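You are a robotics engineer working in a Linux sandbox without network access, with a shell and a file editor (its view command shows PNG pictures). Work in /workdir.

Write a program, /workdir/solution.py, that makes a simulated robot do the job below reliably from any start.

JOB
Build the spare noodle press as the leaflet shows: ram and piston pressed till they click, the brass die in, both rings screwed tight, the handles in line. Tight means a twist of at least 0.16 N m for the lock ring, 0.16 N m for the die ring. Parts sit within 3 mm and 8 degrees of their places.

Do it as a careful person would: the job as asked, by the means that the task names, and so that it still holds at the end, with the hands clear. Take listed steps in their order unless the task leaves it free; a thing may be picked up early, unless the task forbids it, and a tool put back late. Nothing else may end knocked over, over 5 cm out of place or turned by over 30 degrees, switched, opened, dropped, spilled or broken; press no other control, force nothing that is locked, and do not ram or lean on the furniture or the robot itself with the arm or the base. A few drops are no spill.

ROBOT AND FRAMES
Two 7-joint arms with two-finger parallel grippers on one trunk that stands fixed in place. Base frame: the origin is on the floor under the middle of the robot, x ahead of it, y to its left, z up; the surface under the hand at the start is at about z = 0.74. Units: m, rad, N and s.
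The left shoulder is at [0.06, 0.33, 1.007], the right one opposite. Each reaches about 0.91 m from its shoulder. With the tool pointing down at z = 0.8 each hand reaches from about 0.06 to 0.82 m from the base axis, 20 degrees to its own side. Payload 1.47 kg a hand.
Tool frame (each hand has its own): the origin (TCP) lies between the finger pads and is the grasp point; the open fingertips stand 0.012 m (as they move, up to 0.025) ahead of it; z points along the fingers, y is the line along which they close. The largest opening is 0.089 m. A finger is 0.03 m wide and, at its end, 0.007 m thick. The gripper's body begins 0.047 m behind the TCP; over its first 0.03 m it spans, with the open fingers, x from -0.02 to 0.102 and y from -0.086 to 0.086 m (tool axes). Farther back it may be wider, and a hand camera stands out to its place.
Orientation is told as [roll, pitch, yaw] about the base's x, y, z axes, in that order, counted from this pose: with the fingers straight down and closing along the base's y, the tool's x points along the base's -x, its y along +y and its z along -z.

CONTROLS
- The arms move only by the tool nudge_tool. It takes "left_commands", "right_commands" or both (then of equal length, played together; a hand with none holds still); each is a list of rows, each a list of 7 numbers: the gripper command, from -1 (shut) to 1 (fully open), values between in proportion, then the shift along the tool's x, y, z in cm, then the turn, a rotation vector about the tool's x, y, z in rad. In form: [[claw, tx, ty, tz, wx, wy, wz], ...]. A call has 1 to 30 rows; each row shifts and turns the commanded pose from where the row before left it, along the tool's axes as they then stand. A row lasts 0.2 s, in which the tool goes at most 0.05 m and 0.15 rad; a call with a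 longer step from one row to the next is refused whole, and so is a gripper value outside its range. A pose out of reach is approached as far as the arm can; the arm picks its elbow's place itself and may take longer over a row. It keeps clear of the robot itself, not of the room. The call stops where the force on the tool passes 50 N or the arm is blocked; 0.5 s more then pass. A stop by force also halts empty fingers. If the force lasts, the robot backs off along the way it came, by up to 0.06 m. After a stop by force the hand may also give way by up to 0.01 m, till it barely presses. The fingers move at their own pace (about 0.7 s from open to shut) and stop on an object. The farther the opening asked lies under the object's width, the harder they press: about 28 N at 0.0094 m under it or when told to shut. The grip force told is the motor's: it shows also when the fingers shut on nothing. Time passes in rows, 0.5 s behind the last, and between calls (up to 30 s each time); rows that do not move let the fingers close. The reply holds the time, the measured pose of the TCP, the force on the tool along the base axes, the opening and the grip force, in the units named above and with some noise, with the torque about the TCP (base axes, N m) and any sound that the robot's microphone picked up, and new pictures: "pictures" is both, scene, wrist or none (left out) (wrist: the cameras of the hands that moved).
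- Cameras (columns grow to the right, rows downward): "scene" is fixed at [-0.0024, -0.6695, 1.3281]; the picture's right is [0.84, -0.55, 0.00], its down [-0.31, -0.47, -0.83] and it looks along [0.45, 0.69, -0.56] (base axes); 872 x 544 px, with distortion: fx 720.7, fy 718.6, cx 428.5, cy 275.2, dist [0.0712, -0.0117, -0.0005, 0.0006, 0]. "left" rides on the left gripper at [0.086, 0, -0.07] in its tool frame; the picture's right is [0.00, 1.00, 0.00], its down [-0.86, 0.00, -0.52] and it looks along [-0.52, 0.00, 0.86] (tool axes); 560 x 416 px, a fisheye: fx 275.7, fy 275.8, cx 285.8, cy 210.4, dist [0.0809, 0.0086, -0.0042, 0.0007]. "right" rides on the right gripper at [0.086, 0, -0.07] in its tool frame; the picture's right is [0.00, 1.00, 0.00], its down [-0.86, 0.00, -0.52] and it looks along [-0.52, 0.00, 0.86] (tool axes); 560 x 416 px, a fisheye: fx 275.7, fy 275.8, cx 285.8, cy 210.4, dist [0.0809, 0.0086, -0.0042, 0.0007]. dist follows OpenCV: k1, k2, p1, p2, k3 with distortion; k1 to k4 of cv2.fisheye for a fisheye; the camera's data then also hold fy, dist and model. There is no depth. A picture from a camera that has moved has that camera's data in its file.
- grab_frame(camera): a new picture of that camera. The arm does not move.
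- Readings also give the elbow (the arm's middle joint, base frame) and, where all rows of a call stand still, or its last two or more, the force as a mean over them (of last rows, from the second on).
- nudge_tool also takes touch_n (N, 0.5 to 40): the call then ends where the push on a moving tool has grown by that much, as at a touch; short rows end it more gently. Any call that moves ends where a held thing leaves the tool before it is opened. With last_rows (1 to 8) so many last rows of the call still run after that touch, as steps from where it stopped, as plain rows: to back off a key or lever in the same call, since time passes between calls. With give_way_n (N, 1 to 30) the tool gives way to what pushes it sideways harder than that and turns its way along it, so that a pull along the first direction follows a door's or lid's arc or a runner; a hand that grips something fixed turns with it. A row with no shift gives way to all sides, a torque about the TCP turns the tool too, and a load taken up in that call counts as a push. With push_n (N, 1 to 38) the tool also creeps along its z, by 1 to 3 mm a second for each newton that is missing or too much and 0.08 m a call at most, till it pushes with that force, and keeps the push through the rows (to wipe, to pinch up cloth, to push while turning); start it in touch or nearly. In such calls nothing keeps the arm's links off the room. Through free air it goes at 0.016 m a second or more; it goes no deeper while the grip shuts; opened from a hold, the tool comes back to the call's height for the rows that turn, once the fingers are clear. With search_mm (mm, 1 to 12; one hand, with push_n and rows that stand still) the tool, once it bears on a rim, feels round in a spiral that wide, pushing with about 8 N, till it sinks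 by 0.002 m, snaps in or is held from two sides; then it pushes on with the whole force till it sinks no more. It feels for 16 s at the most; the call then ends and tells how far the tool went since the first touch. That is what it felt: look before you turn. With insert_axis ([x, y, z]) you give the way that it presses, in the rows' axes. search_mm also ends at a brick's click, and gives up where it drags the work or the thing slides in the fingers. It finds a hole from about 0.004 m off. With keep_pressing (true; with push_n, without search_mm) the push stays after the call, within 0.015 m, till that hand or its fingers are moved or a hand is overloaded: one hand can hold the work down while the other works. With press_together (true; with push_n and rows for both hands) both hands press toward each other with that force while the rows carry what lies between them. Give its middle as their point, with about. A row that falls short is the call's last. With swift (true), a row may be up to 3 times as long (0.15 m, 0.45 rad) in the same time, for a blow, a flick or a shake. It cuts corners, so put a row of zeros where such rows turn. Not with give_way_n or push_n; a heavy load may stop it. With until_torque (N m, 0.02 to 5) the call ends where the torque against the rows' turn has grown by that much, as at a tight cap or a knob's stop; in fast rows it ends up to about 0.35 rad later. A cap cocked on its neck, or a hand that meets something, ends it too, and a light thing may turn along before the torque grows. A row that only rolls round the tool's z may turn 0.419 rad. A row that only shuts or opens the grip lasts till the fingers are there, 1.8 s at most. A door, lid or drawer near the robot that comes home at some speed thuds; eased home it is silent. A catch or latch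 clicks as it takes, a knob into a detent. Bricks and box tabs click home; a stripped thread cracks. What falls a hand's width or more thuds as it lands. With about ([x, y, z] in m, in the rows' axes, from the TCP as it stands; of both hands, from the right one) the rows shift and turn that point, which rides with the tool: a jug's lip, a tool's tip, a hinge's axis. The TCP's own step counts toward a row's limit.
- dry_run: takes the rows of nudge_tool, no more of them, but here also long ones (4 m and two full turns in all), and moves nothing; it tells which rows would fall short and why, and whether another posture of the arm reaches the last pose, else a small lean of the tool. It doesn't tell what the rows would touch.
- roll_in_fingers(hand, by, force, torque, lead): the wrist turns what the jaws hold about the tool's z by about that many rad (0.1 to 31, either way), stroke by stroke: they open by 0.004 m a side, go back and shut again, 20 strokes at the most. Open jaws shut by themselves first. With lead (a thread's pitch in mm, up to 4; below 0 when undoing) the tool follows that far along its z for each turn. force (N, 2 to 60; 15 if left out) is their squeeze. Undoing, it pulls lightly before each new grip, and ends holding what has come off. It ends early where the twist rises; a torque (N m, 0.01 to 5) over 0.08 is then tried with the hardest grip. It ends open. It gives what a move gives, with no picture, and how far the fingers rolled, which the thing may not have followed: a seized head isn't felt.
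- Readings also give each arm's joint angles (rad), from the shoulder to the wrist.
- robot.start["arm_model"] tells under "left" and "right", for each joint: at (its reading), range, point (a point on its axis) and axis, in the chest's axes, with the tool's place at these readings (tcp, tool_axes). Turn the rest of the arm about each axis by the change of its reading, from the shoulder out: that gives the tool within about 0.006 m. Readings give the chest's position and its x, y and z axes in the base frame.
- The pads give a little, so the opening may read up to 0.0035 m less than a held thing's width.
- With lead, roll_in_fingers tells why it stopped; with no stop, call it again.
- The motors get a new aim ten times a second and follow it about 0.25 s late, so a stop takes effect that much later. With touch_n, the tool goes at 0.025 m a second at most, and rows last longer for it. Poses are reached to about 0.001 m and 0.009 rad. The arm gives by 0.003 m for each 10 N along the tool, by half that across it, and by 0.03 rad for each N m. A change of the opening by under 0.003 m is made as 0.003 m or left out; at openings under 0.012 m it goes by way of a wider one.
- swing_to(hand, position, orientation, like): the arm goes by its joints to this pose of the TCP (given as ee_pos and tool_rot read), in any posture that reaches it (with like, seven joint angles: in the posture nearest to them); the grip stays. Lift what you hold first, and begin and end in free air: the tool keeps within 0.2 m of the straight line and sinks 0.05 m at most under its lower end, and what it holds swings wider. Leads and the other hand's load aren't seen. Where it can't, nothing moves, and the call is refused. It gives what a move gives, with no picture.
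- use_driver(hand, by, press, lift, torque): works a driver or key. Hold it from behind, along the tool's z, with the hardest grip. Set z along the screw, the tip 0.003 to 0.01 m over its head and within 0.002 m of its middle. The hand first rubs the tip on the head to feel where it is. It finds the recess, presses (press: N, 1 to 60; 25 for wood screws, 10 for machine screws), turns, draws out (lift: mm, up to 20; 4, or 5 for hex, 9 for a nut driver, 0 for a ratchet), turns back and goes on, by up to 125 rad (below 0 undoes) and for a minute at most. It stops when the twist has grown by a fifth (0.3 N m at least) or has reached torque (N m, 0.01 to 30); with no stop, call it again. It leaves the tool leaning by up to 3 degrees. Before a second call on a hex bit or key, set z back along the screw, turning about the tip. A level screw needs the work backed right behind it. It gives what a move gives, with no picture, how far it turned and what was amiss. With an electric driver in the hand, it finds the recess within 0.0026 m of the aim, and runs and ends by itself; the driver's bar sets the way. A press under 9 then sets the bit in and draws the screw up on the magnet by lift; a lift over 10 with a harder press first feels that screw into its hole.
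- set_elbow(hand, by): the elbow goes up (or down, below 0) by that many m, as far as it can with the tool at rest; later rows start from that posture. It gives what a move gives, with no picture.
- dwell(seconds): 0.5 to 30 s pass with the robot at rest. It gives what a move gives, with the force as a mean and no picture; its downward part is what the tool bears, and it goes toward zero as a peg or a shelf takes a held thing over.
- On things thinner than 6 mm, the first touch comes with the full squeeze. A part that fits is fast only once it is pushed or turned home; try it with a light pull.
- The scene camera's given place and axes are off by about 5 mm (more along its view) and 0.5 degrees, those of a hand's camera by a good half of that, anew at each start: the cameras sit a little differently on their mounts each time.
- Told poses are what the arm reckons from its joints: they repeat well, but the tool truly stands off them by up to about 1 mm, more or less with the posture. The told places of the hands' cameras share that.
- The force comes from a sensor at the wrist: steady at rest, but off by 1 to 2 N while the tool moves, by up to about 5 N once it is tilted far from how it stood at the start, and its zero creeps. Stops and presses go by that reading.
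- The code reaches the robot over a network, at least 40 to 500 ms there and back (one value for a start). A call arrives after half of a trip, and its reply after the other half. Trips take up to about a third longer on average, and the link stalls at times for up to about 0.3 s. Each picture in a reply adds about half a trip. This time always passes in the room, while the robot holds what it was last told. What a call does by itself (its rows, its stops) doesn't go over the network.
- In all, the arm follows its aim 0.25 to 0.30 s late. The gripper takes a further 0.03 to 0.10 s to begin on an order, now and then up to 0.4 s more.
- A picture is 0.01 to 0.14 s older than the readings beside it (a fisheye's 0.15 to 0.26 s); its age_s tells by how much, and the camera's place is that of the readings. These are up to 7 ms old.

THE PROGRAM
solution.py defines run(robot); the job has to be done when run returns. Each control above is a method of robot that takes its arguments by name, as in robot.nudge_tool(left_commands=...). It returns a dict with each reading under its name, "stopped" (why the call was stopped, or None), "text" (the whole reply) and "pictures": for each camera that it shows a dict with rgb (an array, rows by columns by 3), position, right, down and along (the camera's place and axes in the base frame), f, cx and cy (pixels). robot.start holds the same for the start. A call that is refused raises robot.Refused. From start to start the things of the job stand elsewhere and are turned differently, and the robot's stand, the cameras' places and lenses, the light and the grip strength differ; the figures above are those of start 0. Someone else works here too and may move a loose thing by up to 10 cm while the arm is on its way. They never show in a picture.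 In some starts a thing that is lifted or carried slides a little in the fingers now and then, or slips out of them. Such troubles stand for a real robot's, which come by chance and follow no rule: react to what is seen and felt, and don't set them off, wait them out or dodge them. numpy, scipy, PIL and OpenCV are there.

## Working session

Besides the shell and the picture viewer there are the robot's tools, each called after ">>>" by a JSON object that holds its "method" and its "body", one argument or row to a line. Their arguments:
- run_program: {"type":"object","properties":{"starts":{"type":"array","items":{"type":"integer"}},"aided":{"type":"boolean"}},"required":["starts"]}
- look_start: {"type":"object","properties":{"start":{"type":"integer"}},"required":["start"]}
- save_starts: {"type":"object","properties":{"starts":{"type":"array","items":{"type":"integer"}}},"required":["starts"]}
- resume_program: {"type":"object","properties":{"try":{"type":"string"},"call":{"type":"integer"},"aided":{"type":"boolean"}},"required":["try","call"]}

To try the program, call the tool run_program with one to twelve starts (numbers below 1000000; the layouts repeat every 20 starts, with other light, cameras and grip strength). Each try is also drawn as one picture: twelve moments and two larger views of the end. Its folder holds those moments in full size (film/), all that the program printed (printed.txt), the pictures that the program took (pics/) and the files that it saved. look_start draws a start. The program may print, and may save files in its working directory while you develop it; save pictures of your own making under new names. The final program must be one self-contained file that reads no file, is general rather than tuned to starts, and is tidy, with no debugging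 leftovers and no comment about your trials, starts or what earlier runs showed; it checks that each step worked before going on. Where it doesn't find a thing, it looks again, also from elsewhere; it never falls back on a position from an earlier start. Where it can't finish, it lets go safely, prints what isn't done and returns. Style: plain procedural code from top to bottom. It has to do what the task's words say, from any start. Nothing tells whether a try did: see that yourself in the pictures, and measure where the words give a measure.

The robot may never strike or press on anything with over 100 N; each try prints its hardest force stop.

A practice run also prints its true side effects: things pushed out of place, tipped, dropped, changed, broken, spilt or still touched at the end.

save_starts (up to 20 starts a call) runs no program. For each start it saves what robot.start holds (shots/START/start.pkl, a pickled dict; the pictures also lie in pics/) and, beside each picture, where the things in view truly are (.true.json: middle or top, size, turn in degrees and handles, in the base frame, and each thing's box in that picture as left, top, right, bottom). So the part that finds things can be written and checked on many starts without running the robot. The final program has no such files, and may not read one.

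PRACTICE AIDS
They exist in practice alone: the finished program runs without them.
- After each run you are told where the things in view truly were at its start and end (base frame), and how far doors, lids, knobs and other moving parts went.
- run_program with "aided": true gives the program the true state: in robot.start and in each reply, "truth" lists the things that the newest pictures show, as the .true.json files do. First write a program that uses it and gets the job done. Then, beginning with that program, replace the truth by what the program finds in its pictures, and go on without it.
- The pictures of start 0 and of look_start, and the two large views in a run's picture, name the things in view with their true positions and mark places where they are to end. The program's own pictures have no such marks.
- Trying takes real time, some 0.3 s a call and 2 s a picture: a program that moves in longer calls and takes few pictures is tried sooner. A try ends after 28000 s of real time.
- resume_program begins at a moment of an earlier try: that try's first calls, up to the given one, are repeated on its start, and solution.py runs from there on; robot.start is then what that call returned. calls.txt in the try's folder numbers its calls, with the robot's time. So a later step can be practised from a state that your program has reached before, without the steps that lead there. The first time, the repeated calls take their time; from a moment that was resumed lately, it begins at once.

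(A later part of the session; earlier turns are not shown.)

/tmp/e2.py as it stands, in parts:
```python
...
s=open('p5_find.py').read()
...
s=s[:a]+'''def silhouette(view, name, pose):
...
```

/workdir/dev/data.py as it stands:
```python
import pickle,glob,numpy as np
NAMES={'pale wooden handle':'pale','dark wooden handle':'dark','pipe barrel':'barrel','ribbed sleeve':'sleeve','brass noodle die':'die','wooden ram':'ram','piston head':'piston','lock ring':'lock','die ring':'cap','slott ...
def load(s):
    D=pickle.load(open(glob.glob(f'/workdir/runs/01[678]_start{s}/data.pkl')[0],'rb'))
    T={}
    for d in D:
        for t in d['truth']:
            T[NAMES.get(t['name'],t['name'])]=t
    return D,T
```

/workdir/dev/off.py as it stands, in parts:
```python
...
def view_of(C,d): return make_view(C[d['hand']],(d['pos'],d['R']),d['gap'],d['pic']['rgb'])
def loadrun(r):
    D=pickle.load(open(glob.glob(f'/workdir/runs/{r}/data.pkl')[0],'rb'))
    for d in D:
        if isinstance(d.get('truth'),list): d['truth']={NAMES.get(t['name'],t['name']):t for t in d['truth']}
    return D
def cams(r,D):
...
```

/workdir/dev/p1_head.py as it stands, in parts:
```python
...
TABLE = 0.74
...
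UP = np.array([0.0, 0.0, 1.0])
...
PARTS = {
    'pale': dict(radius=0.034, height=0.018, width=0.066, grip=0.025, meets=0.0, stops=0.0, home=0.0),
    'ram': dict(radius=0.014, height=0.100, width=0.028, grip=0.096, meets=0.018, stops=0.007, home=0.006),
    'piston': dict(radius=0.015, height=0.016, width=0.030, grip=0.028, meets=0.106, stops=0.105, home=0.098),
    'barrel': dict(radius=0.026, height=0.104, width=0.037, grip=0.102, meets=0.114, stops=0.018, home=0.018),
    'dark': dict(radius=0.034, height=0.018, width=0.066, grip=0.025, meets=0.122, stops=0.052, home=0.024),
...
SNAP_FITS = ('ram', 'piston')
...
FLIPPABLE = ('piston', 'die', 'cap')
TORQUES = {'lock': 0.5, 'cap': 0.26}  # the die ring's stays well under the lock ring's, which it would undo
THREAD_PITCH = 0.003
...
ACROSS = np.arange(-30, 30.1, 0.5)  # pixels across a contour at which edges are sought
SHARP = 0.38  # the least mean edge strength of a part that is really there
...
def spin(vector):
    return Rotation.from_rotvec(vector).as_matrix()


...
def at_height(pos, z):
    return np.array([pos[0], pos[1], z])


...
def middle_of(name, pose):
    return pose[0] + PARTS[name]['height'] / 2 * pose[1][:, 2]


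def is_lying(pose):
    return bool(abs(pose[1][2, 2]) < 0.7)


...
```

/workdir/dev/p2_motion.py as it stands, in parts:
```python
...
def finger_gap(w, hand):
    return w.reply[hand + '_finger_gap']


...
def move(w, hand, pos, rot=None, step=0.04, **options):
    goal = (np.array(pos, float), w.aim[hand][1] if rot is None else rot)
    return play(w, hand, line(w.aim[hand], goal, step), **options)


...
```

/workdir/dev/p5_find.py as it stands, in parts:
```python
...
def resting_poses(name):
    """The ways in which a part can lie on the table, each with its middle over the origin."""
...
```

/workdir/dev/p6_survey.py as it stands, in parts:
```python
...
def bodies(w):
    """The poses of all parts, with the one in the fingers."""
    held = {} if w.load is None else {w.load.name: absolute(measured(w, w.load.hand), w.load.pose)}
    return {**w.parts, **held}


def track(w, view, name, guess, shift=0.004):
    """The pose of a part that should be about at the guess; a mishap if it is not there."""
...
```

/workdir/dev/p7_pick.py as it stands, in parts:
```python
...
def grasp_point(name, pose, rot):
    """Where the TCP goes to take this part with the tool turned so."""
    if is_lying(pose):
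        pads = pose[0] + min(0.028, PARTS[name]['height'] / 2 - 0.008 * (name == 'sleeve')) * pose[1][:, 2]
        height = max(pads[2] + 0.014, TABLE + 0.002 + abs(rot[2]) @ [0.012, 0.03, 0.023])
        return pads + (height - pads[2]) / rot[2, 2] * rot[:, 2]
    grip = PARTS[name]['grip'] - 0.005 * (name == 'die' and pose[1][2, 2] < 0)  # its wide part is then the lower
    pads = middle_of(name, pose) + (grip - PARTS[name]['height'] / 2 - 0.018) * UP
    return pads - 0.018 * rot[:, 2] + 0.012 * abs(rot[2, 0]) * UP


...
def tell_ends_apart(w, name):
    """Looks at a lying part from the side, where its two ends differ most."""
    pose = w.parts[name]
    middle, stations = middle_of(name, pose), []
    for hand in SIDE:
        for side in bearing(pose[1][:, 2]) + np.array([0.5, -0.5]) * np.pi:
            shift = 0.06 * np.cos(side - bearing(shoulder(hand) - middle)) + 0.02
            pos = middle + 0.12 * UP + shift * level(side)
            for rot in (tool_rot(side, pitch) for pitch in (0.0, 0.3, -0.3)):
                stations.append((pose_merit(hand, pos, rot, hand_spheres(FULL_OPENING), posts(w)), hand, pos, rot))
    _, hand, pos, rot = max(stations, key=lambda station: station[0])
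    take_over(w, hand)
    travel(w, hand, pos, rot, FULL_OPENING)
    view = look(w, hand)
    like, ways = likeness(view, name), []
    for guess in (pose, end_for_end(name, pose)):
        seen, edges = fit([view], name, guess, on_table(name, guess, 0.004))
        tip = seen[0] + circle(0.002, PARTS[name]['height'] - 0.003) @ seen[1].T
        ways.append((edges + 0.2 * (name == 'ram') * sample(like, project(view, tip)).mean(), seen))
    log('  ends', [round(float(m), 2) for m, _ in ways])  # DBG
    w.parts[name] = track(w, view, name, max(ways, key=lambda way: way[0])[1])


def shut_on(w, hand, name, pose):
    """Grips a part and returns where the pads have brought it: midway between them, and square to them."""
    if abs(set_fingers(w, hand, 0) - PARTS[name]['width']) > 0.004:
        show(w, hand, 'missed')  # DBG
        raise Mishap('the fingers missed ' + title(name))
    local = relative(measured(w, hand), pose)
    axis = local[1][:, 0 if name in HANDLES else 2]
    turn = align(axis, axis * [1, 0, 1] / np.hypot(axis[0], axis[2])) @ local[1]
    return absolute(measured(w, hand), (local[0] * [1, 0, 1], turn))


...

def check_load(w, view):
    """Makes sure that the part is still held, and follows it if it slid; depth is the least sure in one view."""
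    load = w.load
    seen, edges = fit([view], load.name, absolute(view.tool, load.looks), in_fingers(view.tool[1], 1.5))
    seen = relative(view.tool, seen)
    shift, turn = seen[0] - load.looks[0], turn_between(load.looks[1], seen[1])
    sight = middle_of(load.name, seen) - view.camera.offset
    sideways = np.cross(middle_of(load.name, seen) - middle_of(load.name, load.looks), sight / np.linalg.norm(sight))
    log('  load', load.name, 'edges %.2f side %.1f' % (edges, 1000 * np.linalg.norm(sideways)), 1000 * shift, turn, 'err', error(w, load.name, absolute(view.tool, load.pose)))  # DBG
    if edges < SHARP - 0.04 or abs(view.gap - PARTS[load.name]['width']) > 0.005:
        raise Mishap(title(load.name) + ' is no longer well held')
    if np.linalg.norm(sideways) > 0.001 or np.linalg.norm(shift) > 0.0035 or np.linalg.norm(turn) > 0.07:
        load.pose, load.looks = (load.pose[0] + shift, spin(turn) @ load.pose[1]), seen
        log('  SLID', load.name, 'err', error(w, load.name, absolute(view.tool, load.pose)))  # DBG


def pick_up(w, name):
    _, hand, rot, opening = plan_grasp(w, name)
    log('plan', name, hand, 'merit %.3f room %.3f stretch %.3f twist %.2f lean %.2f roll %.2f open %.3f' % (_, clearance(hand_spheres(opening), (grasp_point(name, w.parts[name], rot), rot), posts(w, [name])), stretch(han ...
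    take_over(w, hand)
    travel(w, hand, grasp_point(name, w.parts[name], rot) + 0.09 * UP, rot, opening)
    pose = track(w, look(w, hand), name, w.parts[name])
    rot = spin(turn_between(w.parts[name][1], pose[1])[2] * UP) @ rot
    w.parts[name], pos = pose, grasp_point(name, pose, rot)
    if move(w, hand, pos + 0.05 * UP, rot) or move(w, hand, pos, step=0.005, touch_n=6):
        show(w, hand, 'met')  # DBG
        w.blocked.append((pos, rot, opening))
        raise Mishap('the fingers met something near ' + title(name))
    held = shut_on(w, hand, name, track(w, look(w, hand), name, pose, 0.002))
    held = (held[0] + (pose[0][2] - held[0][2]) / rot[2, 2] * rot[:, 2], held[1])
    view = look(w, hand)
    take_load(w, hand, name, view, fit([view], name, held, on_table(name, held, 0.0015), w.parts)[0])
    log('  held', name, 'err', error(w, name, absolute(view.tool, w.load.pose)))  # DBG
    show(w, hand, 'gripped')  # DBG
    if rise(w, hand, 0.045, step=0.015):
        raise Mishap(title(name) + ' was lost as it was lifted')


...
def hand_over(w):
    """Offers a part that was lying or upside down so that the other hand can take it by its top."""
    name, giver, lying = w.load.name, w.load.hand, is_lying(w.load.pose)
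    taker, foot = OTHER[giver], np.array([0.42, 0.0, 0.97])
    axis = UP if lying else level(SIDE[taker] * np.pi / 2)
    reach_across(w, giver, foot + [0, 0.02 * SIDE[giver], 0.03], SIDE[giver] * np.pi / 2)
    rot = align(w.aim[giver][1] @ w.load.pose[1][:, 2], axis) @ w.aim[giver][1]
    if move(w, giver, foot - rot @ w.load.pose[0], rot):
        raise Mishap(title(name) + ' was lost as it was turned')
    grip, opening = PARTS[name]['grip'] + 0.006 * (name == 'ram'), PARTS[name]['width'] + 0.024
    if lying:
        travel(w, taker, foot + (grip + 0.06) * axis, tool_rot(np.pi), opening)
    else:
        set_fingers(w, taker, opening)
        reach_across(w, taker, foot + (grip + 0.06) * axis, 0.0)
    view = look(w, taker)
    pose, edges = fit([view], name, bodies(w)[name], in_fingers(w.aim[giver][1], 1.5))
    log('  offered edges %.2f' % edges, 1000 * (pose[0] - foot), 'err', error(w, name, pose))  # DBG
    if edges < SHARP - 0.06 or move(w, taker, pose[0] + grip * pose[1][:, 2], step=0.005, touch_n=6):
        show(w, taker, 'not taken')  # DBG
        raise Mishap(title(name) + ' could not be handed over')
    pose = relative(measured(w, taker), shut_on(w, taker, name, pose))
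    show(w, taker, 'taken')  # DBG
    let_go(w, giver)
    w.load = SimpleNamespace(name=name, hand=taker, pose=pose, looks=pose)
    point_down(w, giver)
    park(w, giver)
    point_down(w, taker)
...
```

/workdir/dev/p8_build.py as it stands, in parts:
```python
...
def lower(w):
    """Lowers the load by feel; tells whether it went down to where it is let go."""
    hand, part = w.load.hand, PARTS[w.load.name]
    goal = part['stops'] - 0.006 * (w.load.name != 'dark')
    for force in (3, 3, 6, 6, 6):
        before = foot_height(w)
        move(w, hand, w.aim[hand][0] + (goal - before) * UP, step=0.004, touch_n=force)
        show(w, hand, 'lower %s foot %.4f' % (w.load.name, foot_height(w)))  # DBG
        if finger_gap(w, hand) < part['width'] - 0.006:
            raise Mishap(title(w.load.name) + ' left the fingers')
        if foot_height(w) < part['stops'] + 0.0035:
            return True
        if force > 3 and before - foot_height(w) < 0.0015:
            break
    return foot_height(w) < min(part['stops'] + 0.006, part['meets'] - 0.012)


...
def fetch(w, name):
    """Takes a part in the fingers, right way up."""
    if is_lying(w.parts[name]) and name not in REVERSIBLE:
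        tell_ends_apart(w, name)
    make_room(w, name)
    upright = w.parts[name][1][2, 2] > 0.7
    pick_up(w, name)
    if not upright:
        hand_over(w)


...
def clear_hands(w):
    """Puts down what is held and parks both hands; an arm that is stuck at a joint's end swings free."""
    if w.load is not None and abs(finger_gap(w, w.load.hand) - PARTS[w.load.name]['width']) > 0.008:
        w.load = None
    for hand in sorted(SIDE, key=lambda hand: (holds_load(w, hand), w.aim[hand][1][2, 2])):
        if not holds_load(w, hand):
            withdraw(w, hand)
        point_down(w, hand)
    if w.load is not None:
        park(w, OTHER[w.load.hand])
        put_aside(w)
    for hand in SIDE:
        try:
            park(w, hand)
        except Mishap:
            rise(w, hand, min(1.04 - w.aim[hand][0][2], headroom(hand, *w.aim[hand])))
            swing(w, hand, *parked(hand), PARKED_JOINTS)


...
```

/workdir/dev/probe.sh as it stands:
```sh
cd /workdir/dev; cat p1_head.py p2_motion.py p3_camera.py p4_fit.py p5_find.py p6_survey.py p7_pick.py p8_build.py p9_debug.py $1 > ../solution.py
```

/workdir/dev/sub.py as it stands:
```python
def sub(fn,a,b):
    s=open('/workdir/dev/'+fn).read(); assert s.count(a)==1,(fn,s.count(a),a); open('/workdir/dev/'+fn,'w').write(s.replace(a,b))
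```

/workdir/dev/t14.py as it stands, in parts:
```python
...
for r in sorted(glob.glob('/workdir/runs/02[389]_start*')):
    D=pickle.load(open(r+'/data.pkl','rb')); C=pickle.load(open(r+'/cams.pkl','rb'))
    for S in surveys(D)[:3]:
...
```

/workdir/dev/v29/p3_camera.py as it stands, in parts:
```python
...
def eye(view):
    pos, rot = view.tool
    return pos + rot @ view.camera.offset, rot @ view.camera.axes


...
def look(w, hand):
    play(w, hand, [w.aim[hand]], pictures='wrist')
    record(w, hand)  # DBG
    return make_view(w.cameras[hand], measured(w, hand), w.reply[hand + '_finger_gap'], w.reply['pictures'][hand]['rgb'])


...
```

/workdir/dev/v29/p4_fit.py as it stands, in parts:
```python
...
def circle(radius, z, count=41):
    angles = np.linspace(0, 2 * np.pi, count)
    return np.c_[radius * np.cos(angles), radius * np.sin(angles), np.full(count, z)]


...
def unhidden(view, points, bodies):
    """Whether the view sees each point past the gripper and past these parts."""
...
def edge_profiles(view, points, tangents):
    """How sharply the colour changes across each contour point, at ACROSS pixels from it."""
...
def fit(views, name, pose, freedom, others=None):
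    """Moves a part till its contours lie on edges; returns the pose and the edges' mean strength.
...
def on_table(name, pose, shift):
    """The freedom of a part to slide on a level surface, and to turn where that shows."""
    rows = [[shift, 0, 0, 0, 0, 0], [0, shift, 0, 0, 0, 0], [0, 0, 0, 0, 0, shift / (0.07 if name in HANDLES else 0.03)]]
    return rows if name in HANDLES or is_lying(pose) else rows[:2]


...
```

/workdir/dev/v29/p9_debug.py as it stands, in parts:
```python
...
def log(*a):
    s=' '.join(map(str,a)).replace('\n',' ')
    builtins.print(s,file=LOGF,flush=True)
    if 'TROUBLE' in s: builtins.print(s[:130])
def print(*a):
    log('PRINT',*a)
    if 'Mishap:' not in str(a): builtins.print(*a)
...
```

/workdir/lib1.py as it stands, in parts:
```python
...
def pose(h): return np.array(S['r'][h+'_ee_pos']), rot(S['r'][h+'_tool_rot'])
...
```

>>> {"method": "run_program", "body": {
  "starts": [89,86,80],
  "aided": true
}}

```text
start 89: the program ran to its end; ended at 417 s after 194 calls; force stops 0; side effects: none; picture: runs/034_start89/film.png
truly, at the start (base frame, m): pale wooden handle middle [0.542, -0.238, 0.749], turned 86.0 degrees; pipe barrel middle [0.337, -0.144, 0.792], turned 148.0 degrees; dark wooden handle middle [0.287, 0.133, 0.749], turned 78.0 degrees; ribbed sleeve middle [0.427, -0.398, 0.759], turned 138.0 degrees; brass noodle die middle [0.306, -0.278, 0.747], turned 10.0 degrees; wooden ram middle [0.443, -0.007, 0.754], turned -137.0 degrees; piston head middle [0.461, 0.291, 0.748], turned 83.0 degrees; lock ring middle [0.44, -0.272, 0.748], turned -163.0 degrees; die ring middle [0.56, -0.011, 0.751], turned -129.0 degrees; slotted ribbon die middle [0.34, -0.37, 0.747], turned -60.0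 degrees; leaflet middle [0.766, -0.074, 0.873], turned -88.0 degrees; pink mesh rack middle [0.535, -0.635, 0.75], turned -70.0 degrees; pink mesh rack middle [0.335, -0.565, 0.75], turned -90.0 degrees
truly, at the end (base frame, m): 
TROUBLE now piston ([0.34, 0.0, 0.748], 180)
TROUBLE now die ([0.4, 0.241, 0.747], 180)
TROUBLE now cap

start 86: the program ran to its end; ended at 417 s after 204 calls; force stops 0; side effects: none; picture: runs/034_start86/film.png
truly, at the start (base frame, m): pale wooden handle middle [0.53, 0.03, 0.749], turned -90.0 degrees; pipe barrel middle [0.682, 0.147, 0.792], turned 30.0 degrees; dark wooden handle middle [0.399, 0.221, 0.749], turned 112.0 degrees; ribbed sleeve middle [0.554, -0.171, 0.759], turned 150.0 degrees; brass noodle die middle [0.678, -0.187, 0.747], turned -92.0 degrees; wooden ram middle [0.773, 0.206, 0.754], turned -1.0 degrees; piston head middle [0.444, 0.004, 0.748], turned 52.0 degrees; lock ring middle [0.624, -0.093, 0.748], turned 176.0 degrees; die ring middle [0.618, 0.015, 0.751], turned 148.0 degrees; slotted ribbon die middle [0.44, -0.27, 0.747], turned -60.0 degrees; pink mesh rack middle [0.435, -0.465, 0.75], turned -90.0 degrees
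truly, at the end (base frame, m): pale wooden handle middle [0.53, 0.03, 0.749], turned -90.0 degrees; pipe barrel middle [0.682, 0.147, 0.792], turned 30.0 degrees; dark wooden handle middle [0.399, 0.221, 0.749], turned 112.0 degrees; ribbed sleeve middle [0.554, -0.171, 0.759], turned 150.0 degrees; brass noodle die middle [0.399, 0.009, 0.759], turned 179.0 degrees; wooden ram middle [0.773, 0.206, 0.754], turned -1.0 degrees; piston head middle [0.371, -0.239, 0.748], turned -176.0 degrees; lock ring middle [0.624, -0.093, 0.748], turned 176.0 degrees; die ring middle [0.341, -0.361, 0.751], turned 89.0 degrees; pink mesh rack middle [0.435, -0.465, 0.75], turned -90.0 degrees; bamboo spacer middle [0.38, -0.65, 0.757], turned -90.0 degrees; slotted ribbon die middle [0.44, -0.27, 0.747], turned -60.0 degrees; pink mesh rack middle [0.635, -0.535, 0.75], turned -70.0 degrees; tower foot middle [0.53, -0.75, 0.796], turned -90.0 degrees
TROUBLE now piston ([0.371, -0.239, 0.748], 180)
TROUBLE sabotage die the fingers missed the brass die
TROUBLE now cap ([0.341, -0.361, 0.751], 180)

start 80: the program ran to its end; ended at 398 s after 179 calls; force stops 0; side effects: none; picture: runs/034_start80/film.png
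truly, at the start (base frame, m): pale wooden handle middle [0.356, -0.057, 0.749], turned 173.0 degrees; pipe barrel middle [0.383, -0.202, 0.792], turned -29.0 degrees; dark wooden handle middle [0.255, 0.147, 0.749], turned 98.0 degrees; ribbed sleeve middle [0.562, -0.142, 0.759], turned -156.0 degrees; brass noodle die middle [0.268, -0.254, 0.747], turned -145.0 degrees; wooden ram middle [0.48, 0.257, 0.754], turned -130.0 degrees; piston head middle [0.569, 0.254, 0.748], turned -175.0 degrees; lock ring middle [0.554, -0.021, 0.748], turned -175.0 degrees; die ring middle [0.447, 0.066, 0.751], turned 157.0 degrees; slotted ribbon die middle [0.34, -0.32, 0.747], turned -60.0 degrees; leaflet middle [0.735, 0.068, 0.873], turned -93.0 degrees
truly, at the end (base frame, m): pale wooden handle middle [0.356, -0.057, 0.749], turned 173.0 degrees; pipe barrel middle [0.383, -0.202, 0.792], turned -29.0 degrees; dark wooden handle middle [0.255, 0.147, 0.749], turned 98.0 degrees; ribbed sleeve middle [0.562, -0.142, 0.759], turned -156.0 degrees; brass noodle die middle [0.371, 0.24, 0.747], turned -15.0 degrees; wooden ram middle [0.48, 0.257, 0.754], turned -130.0 degrees; piston head middle [0.547, 0.168, 0.748], turned -177.0 degrees; lock ring middle [0.554, -0.021, 0.748], turned -175.0 degrees; die ring middle [0.281, -0.3, 0.751], turned 67.0 degrees; pink mesh rack middle [0.335, -0.515, 0.75], turned -90.0 degrees; slotted ribbon die middle [0.34, -0.32, 0.747], turned -60.0 degrees; bamboo spacer middle [0.28, -0.7, 0.757], turned -90.0 degrees; pink mesh rack middle [0.535, -0.585, 0.75], turned -70.0 degrees; leaflet middle [0.735, 0.068, 0.873], turned -93.0 degrees; tower foot middle [0.43, -0.8, 0.796], turned -90.0 degrees
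truly, parts that move: light switch rocker turns from -7 (shut) to 7 (open) degrees: 7 at the start, 7 to 7 on the way, 7 at the end
TROUBLE sabotage piston the piston is not where it was
TROUBLE now die ([0.371, 0.24, 0.747], 180)
TROUBLE now cap ([0.281, -0.3, 0.751], 180)
```

```bash
cd /workdir/runs; grep -v "^look.*tour" 034_start89/log.txt | tail -n +14 | cut -c1-260; grep -v "^look.*tour" 034_start86/log.txt | grep -A14 "plan die" | cut -c1-260
```

```text
  reposture right [-2.1  1.3  2.3  2.4 -0.8  1.8 -1.3]
look 18 pick_up piston left t 112.5 cpu 12
  track piston edges 0.51 moved [-0.378 -0.089  0.   ] err (array([-0.5, -0.2,  0. ]), 0)
look 19 pick_up piston left t 117.5 cpu 13
  track piston edges 0.55 moved [-0.359  0.115  0.   ] err (array([-0.9, -0.1,  0. ]), 0)
look 20 pick_up piston left t 119.9 cpu 13
  held piston err (array([-0.9, -0.8, -0. ]), 0)
   gripped t 119.9 l [0.4603, 0.2907, 0.7678] F [0.2, -0.2, 0.0] T [0.03, 0.03, 0.01] gap 0.0295 27.4 q [-0.3  0.2  0.4  2.5 -0.2  0.5  0.2]  
   across t 128.2 l [0.4201, 0.02, 0.9998] F [1.5, 1.5, 1.5] T [0.25, -0.01, -0.25] gap 0.0295 27.6 q [-0.2  0.   0.4  2.5  1.7  1.4  0.6]  
   across t 137.8 r [0.4203, -0.0881, 0.9701] F [-0.2, 1.2, -0.2] T [0.03, 0.0, -0.02] gap 0.054 0.1 q [-0.5  0.1  0.5  2.5  1.5  1.5 -1. ]  
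look 21 hand_over piston right t 138.7 cpu 13
  offered edges 0.53 [-0.764 -2.052 -1.256] err (array([-1.3, -1.6, -0.1]), 90)
   taken t 143.3 r [0.4191, -0.0307, 0.9691] F [-0.6, 0.5, 0.1] T [0.02, -0.01, -0.07] gap 0.0295 27.9 q [-0.4  0.1  0.6  2.5  1.7  1.4 -1.1]  
   down again t 149.3 l [0.3996, 0.2406, 1.0199] F [0.4, -0.1, -0.3] T [0.02, 0.05, 0.0] gap 0.0497 0.1 q [-0.4 -0.5  0.5  2.3  0.2  1.3  0.6]  
   down again t 158.7 r [0.3997, -0.2406, 1.0205] F [-0.3, 0.8, -0.2] T [-0.12, -0.05, 0.0] gap 0.0295 27.8 q [-0.8 -0.7  0.8  2.3  0.5  1.4  0.4]  
look 22 hand_over piston right t 159.7 cpu 13
  taken edges 0.47 err (array([-1.9, -0.3,  0.1]), 179)
   set down t 169.8 r [0.3379, 0.0011, 0.7708] F [-0.6, 0.2, 0.1] T [-0.04, -0.09, 0.01] gap 0.0295 27.7 q [-0.1  0.5  1.   2.3 -0.8  0.7 -1. ] stopped in row 12 (right hand): the force on the tool changed by as mu 
look 23 sabotage piston right t 178.4 cpu 13
look 24 sabotage piston right t 182.8 cpu 13
look 25 sabotage piston right t 192.8 cpu 13
TROUBLE now piston ([0.34, 0.0, 0.748], 180)
plan die right merit 0.013 room 0.040 stretch 0.251 twist -0.21 lean 0.00 roll 0.00 open 0.060
  reposture right [-2.3  1.2  2.3  2.4 -0.7  1.7 -1.3]
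look 26 pick_up die right t 207.6 cpu 13
  track die edges 0.70 moved [ 0.567 -0.608  0.   ] err (array([-0.2, -0.5,  0.5]), 0)
look 27 pick_up die right t 213.0 cpu 13
  track die edges 0.73 moved [ 0.08  -0.222  0.   ] err (array([-0.2, -0.7,  0.5]), 0)
look 28 pick_up die right t 215.9 cpu 13
  held die err (array([ 1. , -0.7,  0.5]), 0)
   gripped t 215.9 r [0.306, -0.2783, 0.7713] F [-0.6, 0.6, 0.1] T [-0.1, -0.1, 0.0] gap 0.0377 27.3 q [-0.5 -0.4  0.9  3.   0.6  0.5 -0.2]  
   across t 224.0 r [0.4199, -0.0203, 0.9996] F [-0.2, 0.7, -1.3] T [0.0, 0.01, -0.03] gap 0.0377 27.8 q [-0.7  0.   0.9  2.5  1.7  1.4  0.6]  
   across t 234.3 l [0.4202, 0.0909, 0.9702] F [1.8, 1.4, 1.9] T [0.3, -0.01, -0.3] gap 0.0617 0.0 q [ 0.   0.1 -0.   2.5  1.6  1.6 -1. ]  
look 29 hand_over die left t 235.2 cpu 13
  offered edges 0.76 [-0.574 -3.112  0.079] err (array([ 1.6, -6.6,  0.2]), 90)
   taken t 240.6 l [0.419, 0.0275, 0.97] F [2.0, 1.8, 1.7] T [0.27, 0.0, -0.4] gap 0.0377 27.8 q [ 0.1  0.1  0.1  2.5  1.7  1.5 -1. ]  
   down again t 246.8 r [0.3991, -0.2401, 1.02] F [-1.1, 0.5, -0.4] T [-0.07, -0.15, 0.0] gap 0.0581 0.0 q [-0.8 -0.7  0.8  2.3  0.5  1.4  0.4]  
   down again t 257.0 l [0.3995, 0.2396, 1.0197] F [0.4, -0.2, -0.9] T [0.04, 0.06, 0.01] gap 0.0377 27.9 q [-0.3 -0.5  0.5  2.3  0.2  1.3  0.7]  
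look 30 hand_over die left t 258.0 cpu 13
  taken edges 0.71 err (array([-0.9, -0.4, -4.3]), 179)
   set down t 264.7 l [0.4009, 0.2414, 0.7663] F [0.6, -0.3, 0.7] T [0.04, 0.05, -0.02] gap 0.0377 27.5 q [-0.4  0.1  0.6  2.7 -0.1  0.4  0.9] stopped in row 12 (left hand): the force on the tool changed by as muc 
look 31 sabotage die left t 270.3 cpu 14
look 32 sabotage die left t 274.7 cpu 14
look 33 sabotage die left t 279.1 cpu 14
TROUBLE now die ([0.4, 0.241, 0.747], 180)
plan cap right merit 0.006 room 0.038 stretch 0.592 twist -0.57 lean 0.00 roll 0.00 open 0.070
  reposture left [ 0.3 -0.8 -0.6  2.4 -0.4  1.4 -1.8]
look 34 pick_up cap right t 299.8 cpu 14
  track cap edges 0.73 moved [ 0.009 -0.012  0.   ] err (array([-1.1, -0.4,  0. ]), 0)
look 35 pick_up cap right t 304.7 cpu 14
  track cap edges 0.72 moved [ 0.681 -0.219  0.   ] err (array([-0.4, -0.6,  0. ]), 0)
look 36 pick_up cap right t 307.5 cpu 14
  held cap err (array([-0.5, -0.9, -0. ]), 0)
   gripped t 307.5 r [0.5582, -0.0113, 0.7698] F [-0.5, 0.5, -0.1] T [-0.07, -0.08, 0.01] gap 0.0475 27.9 q [ 0.1  0.7  0.5  1.7 -0.5  0.8  0.9]  
   across t 315.8 r [0.4204, -0.0203, 0.9996] F [-0.2, 0.6, -0.7] T [0.07, 0.0, -0.04] gap 0.0475 28.0 q [-0.1  0.   0.3  2.5  1.7  1.4  0.6]  
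   across t 325.7 l [0.4206, 0.0901, 0.9699] F [2.2, 1.5, 2.0] T [0.31, 0.0, -0.37] gap 0.072 0.0 q [-0.4  0.1  0.4  2.5  1.5  1.5 -1. ]  
look 37 hand_over cap left t 326.7 cpu 14
  offered edges 0.54 [0.36  0.171 0.492] err (array([ 0.4, -0.8,  0.5]), 90)
   taken t 331.8 l [0.4197, 0.03, 0.9699] F [2.1, 1.5, 1.8] T [0.32, -0.01, -0.37] gap 0.0475 27.1 q [-0.3  0.1  0.5  2.5  1.7  1.4 -1.1]  
   down again t 337.9 r [0.3999, -0.24, 1.0196] F [-0.8, 1.0, -0.5] T [-0.15, -0.11, 0.01] gap 0.0677 0.1 q [-0.3 -0.5  0.4  2.3  0.2  1.3  0.7]  
  reposture right [ 0.1 -0.7 -0.4  2.5 -0.3  1.4 -1.9]
   down again t 348.8 l [0.3994, 0.2401, 1.0195] F [0.8, 0.0, -0.2] T [0.01, 0.11, 0.0] gap 0.0475 28.2 q [-0.8 -0.7  0.8  2.3  0.5  1.4  0.4]  
look 38 hand_over cap left t 349.7 cpu 14
  taken edges 0.47 err (array([-0.9, -0.4, -2.6]), 180)
   set down t 356.5 l [0.4613, 0.1211, 0.7695] F [0.5, -0.1, 0.0] T [0.03, 0.07, -0.01] gap 0.0473 26.3 q [-1.6 -0.6  2.1  2.2  0.9  0.8  0.5] stopped in row 12 (left hand): the force on the tool changed by as muc 
look 39 sabotage cap left t 362.1 cpu 15
look 40 sabotage cap left t 366.5 cpu 15
look 41 sabotage cap left t 371.9 cpu 15
TROUBLE now cap 
  find pale [(2.26, [0.542, -0.238, 0.749], 1), (2.25, [0.542, -0.238, 0.749], 1)]
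  find dark [(2.24, [0.287, 0.133, 0.749], 1), (2.24, [0.287, 0.133, 0.749], 1), (0.0, [0.351, 0.341, 0.749], 1)]
  find barrel [(1.97, [0.337, -0.144, 0.792], 1), (1.97, [0.337, -0.144, 0.792], 1), (0.0, [0.426, -0.386, 0.792], 1)]
  find lock [(2.31, [0.439, -0.272, 0.748], 1), (2.3, [0.439, -0.272, 0.748], 1), (0.0, [0.439, -0.263, 0.764], 0)]
  find cap [(2.24, [0.461, 0.12, 0.751], -1), (2.24, [0.461, 0.12, 0.751], -1), (2.04, [0.46, 0.12, 0.751], 1)]
  find sleeve [(2.23, [0.427, -0.398, 0.759], 1), (2.22, [0.427, -0.398, 0.759], 1), (1.51, [0.427, -0.395, 0.763], 0)]
  find die [(2.22, [0.4, 0.239, 0.747], 1), (2.17, [0.4, 0.241, 0.747], -1), (2.16, [0.4, 0.24, 0.747], -1)]
  find piston [(2.01, [0.339, 0.0, 0.748], -1), (2.01, [0.339, 0.0, 0.748], -1), (1.82, [0.339, 0.0, 0.748], 1)]
  find ram [(2.07, [0.443, -0.007, 0.754], 0), (2.07, [0.443, -0.007, 0.754], 0), (1.91, [0.447, -0.012, 0.754], 0)]
end 417.0 cpu 24
plan die right merit 0.006 room 0.026 stretch 0.634 twist 0.04 lean 0.00 roll 0.00 open 0.060
look 26 pick_up die right t 191.7 cpu 13
  track die edges 0.68 moved [ 0.075 -0.418  0.   ] err (array([-0.3, -1.4,  0.5]), 0)
look 27 pick_up die right t 196.4 cpu 13
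  track die edges 0.69 moved [0.009 0.004 0.   ] err (array([-0.3, -1.4,  0.5]), 0)
look 28 pick_up die right t 199.2 cpu 13
  held die err (array([-0.1, -1.2, -0.5]), 0)
   gripped t 199.2 r [0.678, -0.1881, 0.7707] F [-0.2, -0.1, -0.7] T [-0.01, -0.04, 0.0] gap 0.0381 21.0 q [ 0.2  0.8 -0.   1.5  0.   0.9 -0. ]  
   across t 207.2 r [0.4202, -0.0198, 0.9995] F [1.7, 1.3, -2.1] T [0.16, 0.06, 0.42] gap 0.0374 21.4 q [ 0.4  0.  -0.2  2.5  1.7  1.5  0.6]  
   STOP stopped in row 1 (right hand): the held thing left the tool; the commanded pose is now the measured one t 208.6 l [0.3199, 0.46, 1.0198] F [0.0, 0.3, -0.1] T [-0.05, -0.01, -0.01] gap 0.0616 0.0 q [-0.4 -0.7 -0.   2.5 -0.   1.3 -2.1] stopped in row 1 (
   across t 215.4 l [0.4211, 0.091, 0.9705] F [-0.8, -0.6, 0.2] T [0.03, 0.01, 0.13] gap 0.0616 0.0 q [-0.4  0.1  0.4  2.5  1.5  1.5 -1. ]  
look 29 hand_over die left t 216.2 cpu 13
  offered edges 0.33 [ 0.074 -0.242 -2.599] err (array([ 14.2,  15.7, 208.3]), 90)
   missed t 225.3 l [0.4202, 0.031, 0.9689] F [-2.0, 0.7, 5.6] T [-0.04, -0.02, -0.03] gap 0.0301 22.0 q [-0.3  0.1  0.5  2.5  1.7  1.4 -1.1]  
TROUBLE sabotage die the fingers missed the brass die
```

View /workdir/runs/034_start89/film.png

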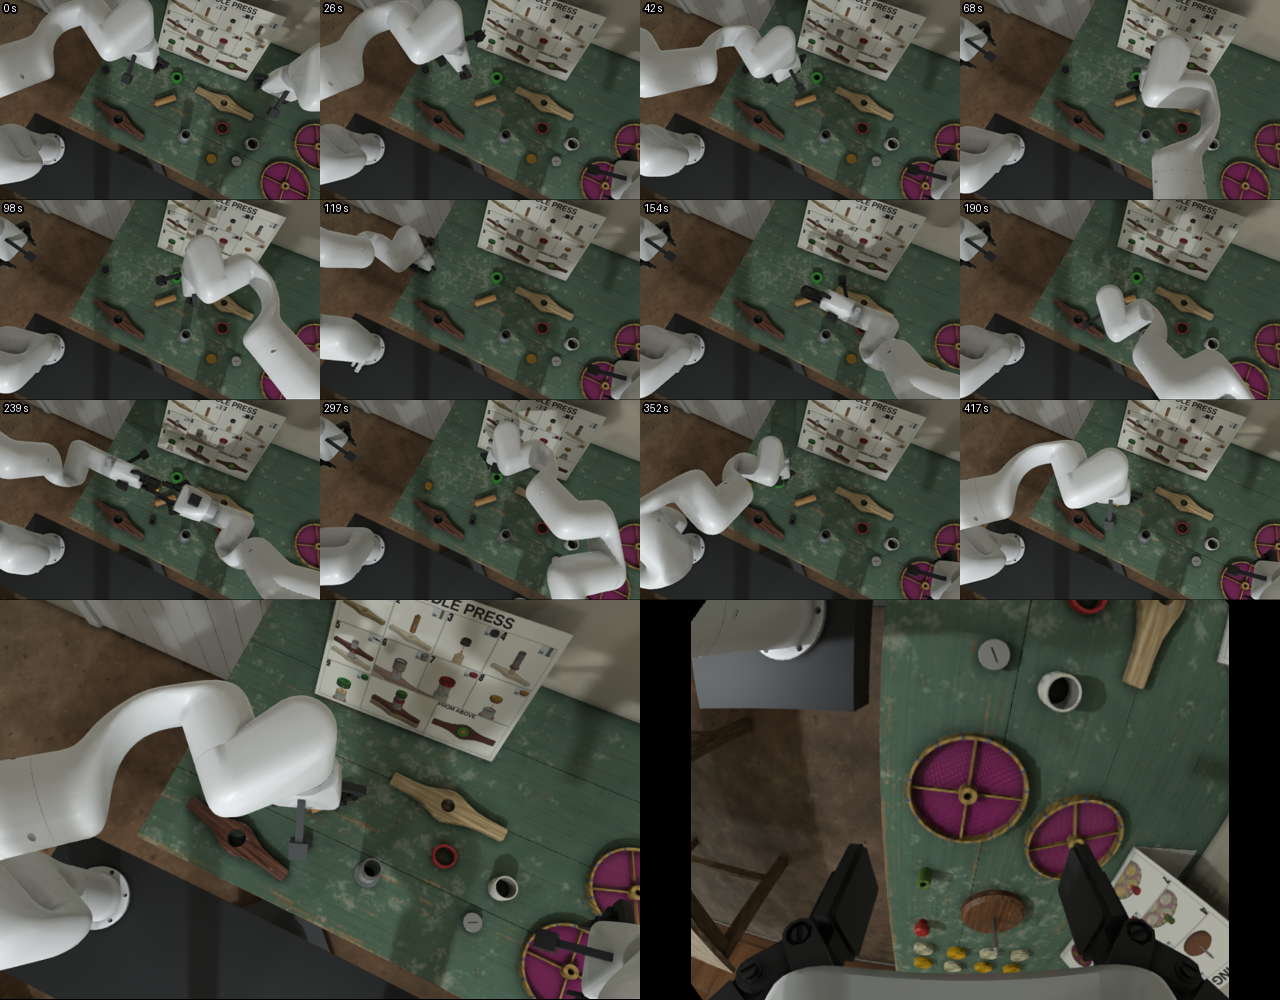

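```bash
cd /workdir/dev; cat > t16.py <<'EOF'
from off import *
def flipped(name,pose):
    m=middle_of(name,pose); R=spin([np.pi,0,0])@pose[1]
    return m-R[:,2]*PARTS[name]['height']/2,R
TELL={'die':0.015,'piston':0.0057,'cap':0.0195}
res={}
rng=np.random.default_rng(0)
for r in sorted(glob.glob('/workdir/runs/02[89]_start*')+glob.glob('/workdir/runs/03[34]_start*')):
    D=pickle.load(open(r+'/data.pkl','rb')); C=pickle.load(open(r+'/cams.pkl','rb'))
    for d in D:
        t=d['tag'].split()
        if len(t)<2 or t[0] not in('pick_up','sabotage') or t[1] not in TELL or d['pos'][2]<0.84 or t[1] not in d['truth']: continue
        n=t[1]; T=d['truth'][n]; v=view_of(C,d); inv=T['tilt']>120
        if 60<T['tilt']<120: continue
        c=np.array(T['centre'])+np.r_[rng.normal(0,.0015,2),0]; c[2]=TABLE+PARTS[n]['height']/2
        up=(c-UP*PARTS[n]['height']/2,np.eye(3)); O={k:p for k,p in d['parts'].items() if k!=n}
        pu,eu=fit([v],n,up,on_table(n,up,0.004),O); dn=flipped(n,up); pd,ed=fit([v],n,dn,on_table(n,dn,0.004),O)
        cur=pd[0]+circle(TELL[n],0)@pd[1].T; tg=np.gradient(cur,axis=0); sh=unhidden(v,cur,O)
        prof,_=edge_profiles(v,cur[sh],tg[sh]); mid=len(ACROSS)//2
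        tell=prof[:,mid-2:mid+3].max(axis=1)
        res.setdefault((n,inv),[]).append((eu,ed,eu-ed,tell.mean(),np.percentile(tell,25),np.median(tell)))
for k,a in sorted(res.items()):
    a=np.array(a); print(k,len(a),'min',a.min(0),'max',a.max(0))
EOF
python t16.py
```

```text
('cap', False) 26 min [0.65 0.41 0.17 0.14 0.1  0.14] max [0.73 0.52 0.29 0.57 0.37 0.69]
('cap', True) 9 min [ 0.48  0.62 -0.15  0.77  0.74  0.78] max [ 0.53  0.64 -0.09  0.82  0.8   0.83]
('die', False) 26 min [0.65 0.46 0.17 0.3  0.05 0.15] max [0.77 0.56 0.21 0.4  0.14 0.3 ]
('die', True) 20 min [ 0.56  0.56 -0.05  0.58  0.54  0.63] max [0.68 0.69 0.02 0.73 0.68 0.74]
('piston', False) 27 min [0.47 0.34 0.09 0.06 0.05 0.06] max [0.59 0.4  0.2  0.25 0.2  0.26]
('piston', True) 6 min [ 0.4   0.56 -0.23  0.78  0.73  0.78] max [ 0.48  0.65 -0.15  0.85  0.84  0.85]
```

```bash
cd /workdir/dev; cat > /tmp/e4.py <<'EOF'
import sys; sys.path.insert(0,'/workdir/dev')
from sub import sub
sub('p1_head.py','''TORQUES =''','''# how far from its foot a lying part is taken, so that the other hand can take its top
WAISTS = {'ram': 0.028, 'piston': -0.008, 'barrel': 0.028, 'sleeve': 0.011, 'lock': 0.008, 'die': 0.008, 'cap': 0.011}
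TORQUES =''')
sub('p7_pick.py','''min(0.028, PARTS[name]['height'] / 2 - 0.008 * (name == 'sleeve')) * pose''','''WAISTS[name] * pose''')
sub('p7_pick.py','''    grip, opening = PARTS[name]['grip'] + 0.006 * (name == 'ram'), PARTS[name]['width'] + 0.024
''','''    grip, opening = PARTS[name]['grip'] + 0.006 * (lying and name in SNAP_FITS), PARTS[name]['width'] + 0.024
''')
sub('p7_pick.py','''    if edges < SHARP - 0.06 or move(w, taker, pose[0] + grip * pose[1][:, 2], step=0.005, touch_n=6):
''','''    target = pose[0] + grip * pose[1][:, 2]
    if edges < SHARP - 0.06 or not still_held(w) or move(w, taker, target, step=0.005, touch_n=6):
''')
sub('p7_pick.py','''def check_load(w, view):''','''def still_held(w):
    return abs(finger_gap(w, w.load.hand) - PARTS[w.load.name]['width']) < 0.006


def check_load(w, view):''')
sub('p7_pick.py',''' or abs(view.gap - PARTS[load.name]['width']) > 0.005:''',''' or not still_held(w):''')
sub('p8_build.py','''if finger_gap(w, hand) < part['width'] - 0.006:''','''if not still_held(w):''')
sub('p8_build.py','''abs(finger_gap(w, w.load.hand) - PARTS[w.load.name]['width']) > 0.008:''','''not still_held(w):''')
sub('p7_pick.py','''def shut_on(''','''def way_up(w, view, name):
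    """The pose of a standing part, upright or upside down as this view shows it; the die's step is a faint edge."""
    ways = []
    for pos, rot in resting_poses(name)[:2]:
        guess = (at_height(w.parts[name][0], 0) + pos, rot)
        pose, edges = fit([view], name, guess, on_table(name, guess, 0.004), w.parts)
        ways.append((edges + 0.09 * (name == 'die' and rot[2, 2] < 0), pose))
    log('  way up', [round(float(m), 2) for m, _ in ways])  # DBG
    return max(ways, key=lambda way: way[0])[1]


def shut_on(''')
sub('p7_pick.py','''    pose = track(w, look(w, hand), name, w.parts[name])
    rot =''','''    view = look(w, hand)
    if name in FLIPPABLE and not is_lying(w.parts[name]) and w.parts[name][0][2] < TABLE + 0.03:
        w.parts[name] = way_up(w, view, name)
    pose = track(w, view, name, w.parts[name])
    rot =''')
sub('p8_build.py','''    upright = w.parts[name][1][2, 2] > 0.7
    pick_up(w, name)
    if not upright:
''','''    pick_up(w, name)
    if bodies(w)[name][1][2, 2] < 0.7:
''')
EOF
python /tmp/e4.py; sh mk.sh
cat > pr2.py <<'EOF'

real_run=run
class Proxy:
    def __init__(s,r): s._r=r; s.start=r.nudge_tool(left_commands=[[1,0,0,0,0,0,0]],right_commands=[[1,0,0,0,0,0,0]],pictures='wrist')
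    def __getattr__(s,k): return getattr(s._r,k)
def run(robot):
    real_run(Proxy(robot))
EOF
sh probe.sh pr2.py; tail -1 ../runs/034_start86/calls.txt;  tail -1 ../runs/034_start89/calls.txt
```

```text
1560 ../solution.py
204 417.3 s nudge_tool
194 417.0 s nudge_tool
```

>>> {"method": "resume_program", "body": {
  "try": "034_start86",
  "call": 204,
  "aided": true
}}

```text
start 86: the program ran to its end; ended at 1168 s after 348 calls; force stops 0; side effects: np die on the floor; picture: runs/035_start86/film.png
truly, at the start (base frame, m): pale wooden handle middle [0.53, 0.03, 0.749], turned -90.0 degrees; pipe barrel middle [0.682, 0.147, 0.792], turned 30.0 degrees; dark wooden handle middle [0.399, 0.221, 0.749], turned 112.0 degrees; ribbed sleeve middle [0.554, -0.171, 0.759], turned 150.0 degrees; brass noodle die middle [0.678, -0.187, 0.747], turned -92.0 degrees; wooden ram middle [0.773, 0.206, 0.754], turned -1.0 degrees; piston head middle [0.444, 0.004, 0.748], turned 52.0 degrees; lock ring middle [0.624, -0.093, 0.748], turned 176.0 degrees; die ring middle [0.618, 0.015, 0.751], turned 148.0 degrees; slotted ribbon die middle [0.44, -0.27, 0.747], turned -60.0 degrees; pink mesh rack middle [0.435, -0.465, 0.75], turned -90.0 degrees
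truly, at the end (base frame, m): pale wooden handle middle [0.529, 0.029, 0.749], turned -85.0 degrees; pipe barrel middle [0.53, 0.029, 0.81], turned -66.0 degrees; dark wooden handle middle [0.529, 0.029, 0.773], turned 95.0 degrees; ribbed sleeve middle [0.529, 0.029, 0.801], turned 147.0 degrees; brass noodle die middle [-0.107, -0.453, 0.007], turned -132.0 degrees; piston head middle [0.529, 0.029, 0.846], turned -61.0 degrees; lock ring middle [0.53, 0.029, 0.828], turned 69.0 degrees; die ring middle [0.341, -0.361, 0.751], turned 89.0 degrees; pink mesh rack middle [0.435, -0.465, 0.75], turned -90.0 degrees; bamboo spacer middle [0.38, -0.65, 0.757], turned -90.0 degrees; slotted ribbon die middle [0.44, -0.27, 0.747], turned -60.0 degrees; pink mesh rack middle [0.635, -0.535, 0.75], turned -70.0 degrees; tower foot middle [0.53, -0.75, 0.796], turned -90.0 degrees
TROUBLE the right hand did not get on its way: stopped in row 19 (right hand): the held thing left the tool; 970.5 ([0.272, -0.175
TROUBLE missing ['die']
TROUBLE missing ['die']
TROUBLE missing ['die']
Stopping, as the brass die is nowhere to be seen. Not done: put on the brass die, put on the die ring, tighten the die ring.
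```

```bash
cd /workdir/runs; grep -v "^look.*tour" 035_start86/log.txt | grep -E "way up|reposture|find (die|piston|cap)|ends" | cut -c1-200; grep -v "^look.*tour" 035_start86/log.txt | grep -A14 "  ends" | tail -16| cut -c1-330
```

```text
  reposture left [-2.3  1.1  2.4  2.4 -0.7  1.7 -1.4]
  find cap [(1.96, [0.341, -0.361, 0.751], -1), (1.74, [0.344, -0.366, 0.751], 1), (0.0, [0.338, -0.355, 0.764], 0)]
  find die [(1.76, [0.399, 0.009, 0.759], 0), (1.56, [0.398, 0.007, 0.759], 0), (0.0, [0.4, -0.001, 0.747], 1)]
  find piston [(1.78, [0.371, -0.24, 0.748], -1), (1.64, [0.371, -0.24, 0.748], 1), (1.39, [0.372, -0.237, 0.755], 0)]
  reposture right [-2.2  1.3  2.3  2.4 -0.8  1.8 -1.3]
look 18 tell_ends_apart ram left t 527.7 cpu 11
  ends [0.76, 0.51]
  reposture left [ 0.4 -0.8 -0.6  2.4 -0.4  1.5 -1.7]
  way up [0.42, 0.61]
  reposture right [ 0.1 -0.7 -0.4  2.4 -0.3  1.4 -1.9]
look 55 tell_ends_apart die left t 945.3 cpu 15
  ends [0.58, 0.41]
  reposture right [ 0.5 -0.9 -0.7  2.4 -0.5  1.5 -1.6]
  find cap [(1.98, [0.341, -0.361, 0.751], -1), (1.98, [0.341, -0.361, 0.751], -1), (1.7, [0.344, -0.367, 0.751], 1)]
  find die [(0.0, [0.597, -0.45, 0.747], 1), (0.0, [0.434, -0.372, 0.747], 1), (0.0, [0.602, -0.452, 0.747], -1)]
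  find cap [(2.0, [0.341, -0.361, 0.751], -1), (2.0, [0.341, -0.361, 0.751], -1), (1.89, [0.342, -0.36, 0.751], 1)]
  find die [(0.0, [0.598, -0.448, 0.747], 1), (0.0, [0.434, -0.372, 0.747], 1), (0.0, [0.602, -0.452, 0.747], -1)]
  find cap [(1.95, [0.341, -0.361, 0.751], -1), (1.95, [0.341, -0.361, 0.751], -1), (1.68, [0.341, -0.368, 0.751], 1)]
  find die [(0.0, [0.434, -0.372, 0.747], 1), (0.0, [0.598, -0.452, 0.747], 1), (0.0, [0.434, -0.376, 0.747], -1)]
--
  ends [0.58, 0.41]
  track die edges 0.58 moved [-0.003  0.005  0.   ] err (array([ 0.3, -0.5,  0. ]), 90)
plan die right merit 0.009 room 0.033 stretch 0.479 twist 0.77 lean 0.00 roll 0.00 open 0.060
look 56 pick_up die right t 957.4 cpu 15
  track die edges 0.57 moved [0.19  0.395 0.   ] err (array([-0.1, -0.5,  0. ]), 90)
look 57 pick_up die right t 962.1 cpu 15
  track die edges 0.58 moved [-0.114 -1.469  0.   ] err (array([-1.6, -0.4,  0. ]), 90)
look 58 pick_up die right t 964.9 cpu 15
  held die err (array([-0.5, -0.6,  0. ]), 90)
   gripped t 964.9 r [0.3997, 0.0084, 0.7731] F [-0.2, -0.4, -0.7] T [0.05, 0.02, 0.01] gap 0.0371 21.7 q [ 0.4  0.4  0.4  2.2 -0.2  0.6 -0.6]  
   STOP stopped in row 19 (right hand): the held thing left the tool; the commanded pose is now the measured one t 970.5 r [0.4194, -0.2006, 1.0202] F [0.2, -0.8, -1.2] T [0.11, 0.06, 0.0] gap 0.0 16.2 q [ 0.2 -0.3  0.1  2.2  0.   1.3  1.1] stopped in row 19 (right hand): the held thing left the tool; the comm heard: thud
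PRINT Mishap: the right hand did not get on its way: stopped in row 19 (right hand): the held thing left the tool; the commanded pose is now the measured one
TROUBLE the right hand did not get on its way: stopped in row 19 (right hand): the held thing left the tool; 970.5 ([0.272, -0.175, 0.728], 170)
  reposture right [ 0.5 -0.9 -0.7  2.4 -0.5  1.5 -1.6]
look 59 fell_into_place die left t 986.8 cpu 15
```

```bash
cd /workdir/runs; for f in 0[123]*/log.txt; do grep -HE "SLID|held thing left|left the fingers" $f | grep -vE "PRINT|TROUBLE" | cut -c1-60,130-175; done | sed 's/stopped in row//; s/log.txt: *//' | head -60; grep -l "held thing left" 0[012]*/printed.txt | wc -l
```

```text
022_start62/SLID die err (array([-1.8,  0.2, -1.5]
023_start63/SLID ram err (array([ 0.1, -1. , -0.7]
023_start65/SLID lock err (array([-1.2, -0.4, -0.6
023_start65/SLID die err (array([-1.3, -0.6, -1.4]
023_start66/SLID ram err (array([-0.6, -0.8, -0.8]
023_start66/SLID piston err (array([-1.7,  0.3, -1
023_start66/SLID dark err (array([-0. , -0.4, -0.5
023_start66/SLID die err (array([-2.5,  0. , -1.7]
023_start67/SLID piston err (array([-1.6, -0.3, -0
023_start67/SLID die err (array([-1.3,  0. , -1.6]
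023_start67/SLID cap err (array([-0.6, -0.6, -0.3]
023_start68/SLID barrel err (array([ 0.6, -0.4,  0
023_start68/SLID die err (array([-0.7, -0.8, -0.6]
023_start69/SLID piston err (array([-1.2,  0.3, -1
023_start69/SLID die err (array([-1.7,  0.1, -0.6]
023_start71/SLID piston err (array([-1.7, -0.5, -1
023_start71/SLID barrel err (array([ 0.4, -1.3, -0
023_start71/SLID die err (array([-1.3, -0.2, -1.1]
023_start72/SLID ram err (array([-1.5,  0.1, -0.4]
023_start72/SLID piston err (array([-1.5, -0.6, -1
023_start72/SLID die err (array([-1.3, -0.7, -1.7]
028_start73/STOP  6 (right hand): tne t 298.6 r [0.4581, -0.0251, 0.9382] F [-0.3
028_start75/SLID barrel err (array([-0.4, -1. ,  1
028_start84/SLID ram err (array([ 0.7, -0.2, -1.3]
028_start90/STOP  1 (left hand): the t 252.2 l [0.3174, 0.2078, 0.8106] F [-0.1, 
029_start86/SLID ram err (array([0.5, 0.2, 0.4]), 
029_start87/STOP  3 (right hand): tne t 217.2 r [0.5295, -0.1614, 0.8874] F [0.2,
029_start88/STOP  3 (right hand): tne t 255.0 r [0.301, -0.0263, 0.8102] F [-0.2,
029_start88/STOP  5 (right hand): tne t 606.4 r [0.447, -0.1917, 0.8908] F [0.0, 
029_start88/SLID cap err (array([-1.4, -0.5, -1.3]
029_start91/SLID dark err (array([ 0. , -0. ,  0.2
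034_start86/STOP  1 (right hand): tne t 208.6 l [0.3199, 0.46, 1.0198] F [0.0, 0.
035_start86/SLID dark err (array([ 1.3, -0.3,  0.7
035_start86/STOP  19 (right hand): one t 970.5 r [0.4194, -0.2006, 1.0202] F [0.2
6
```

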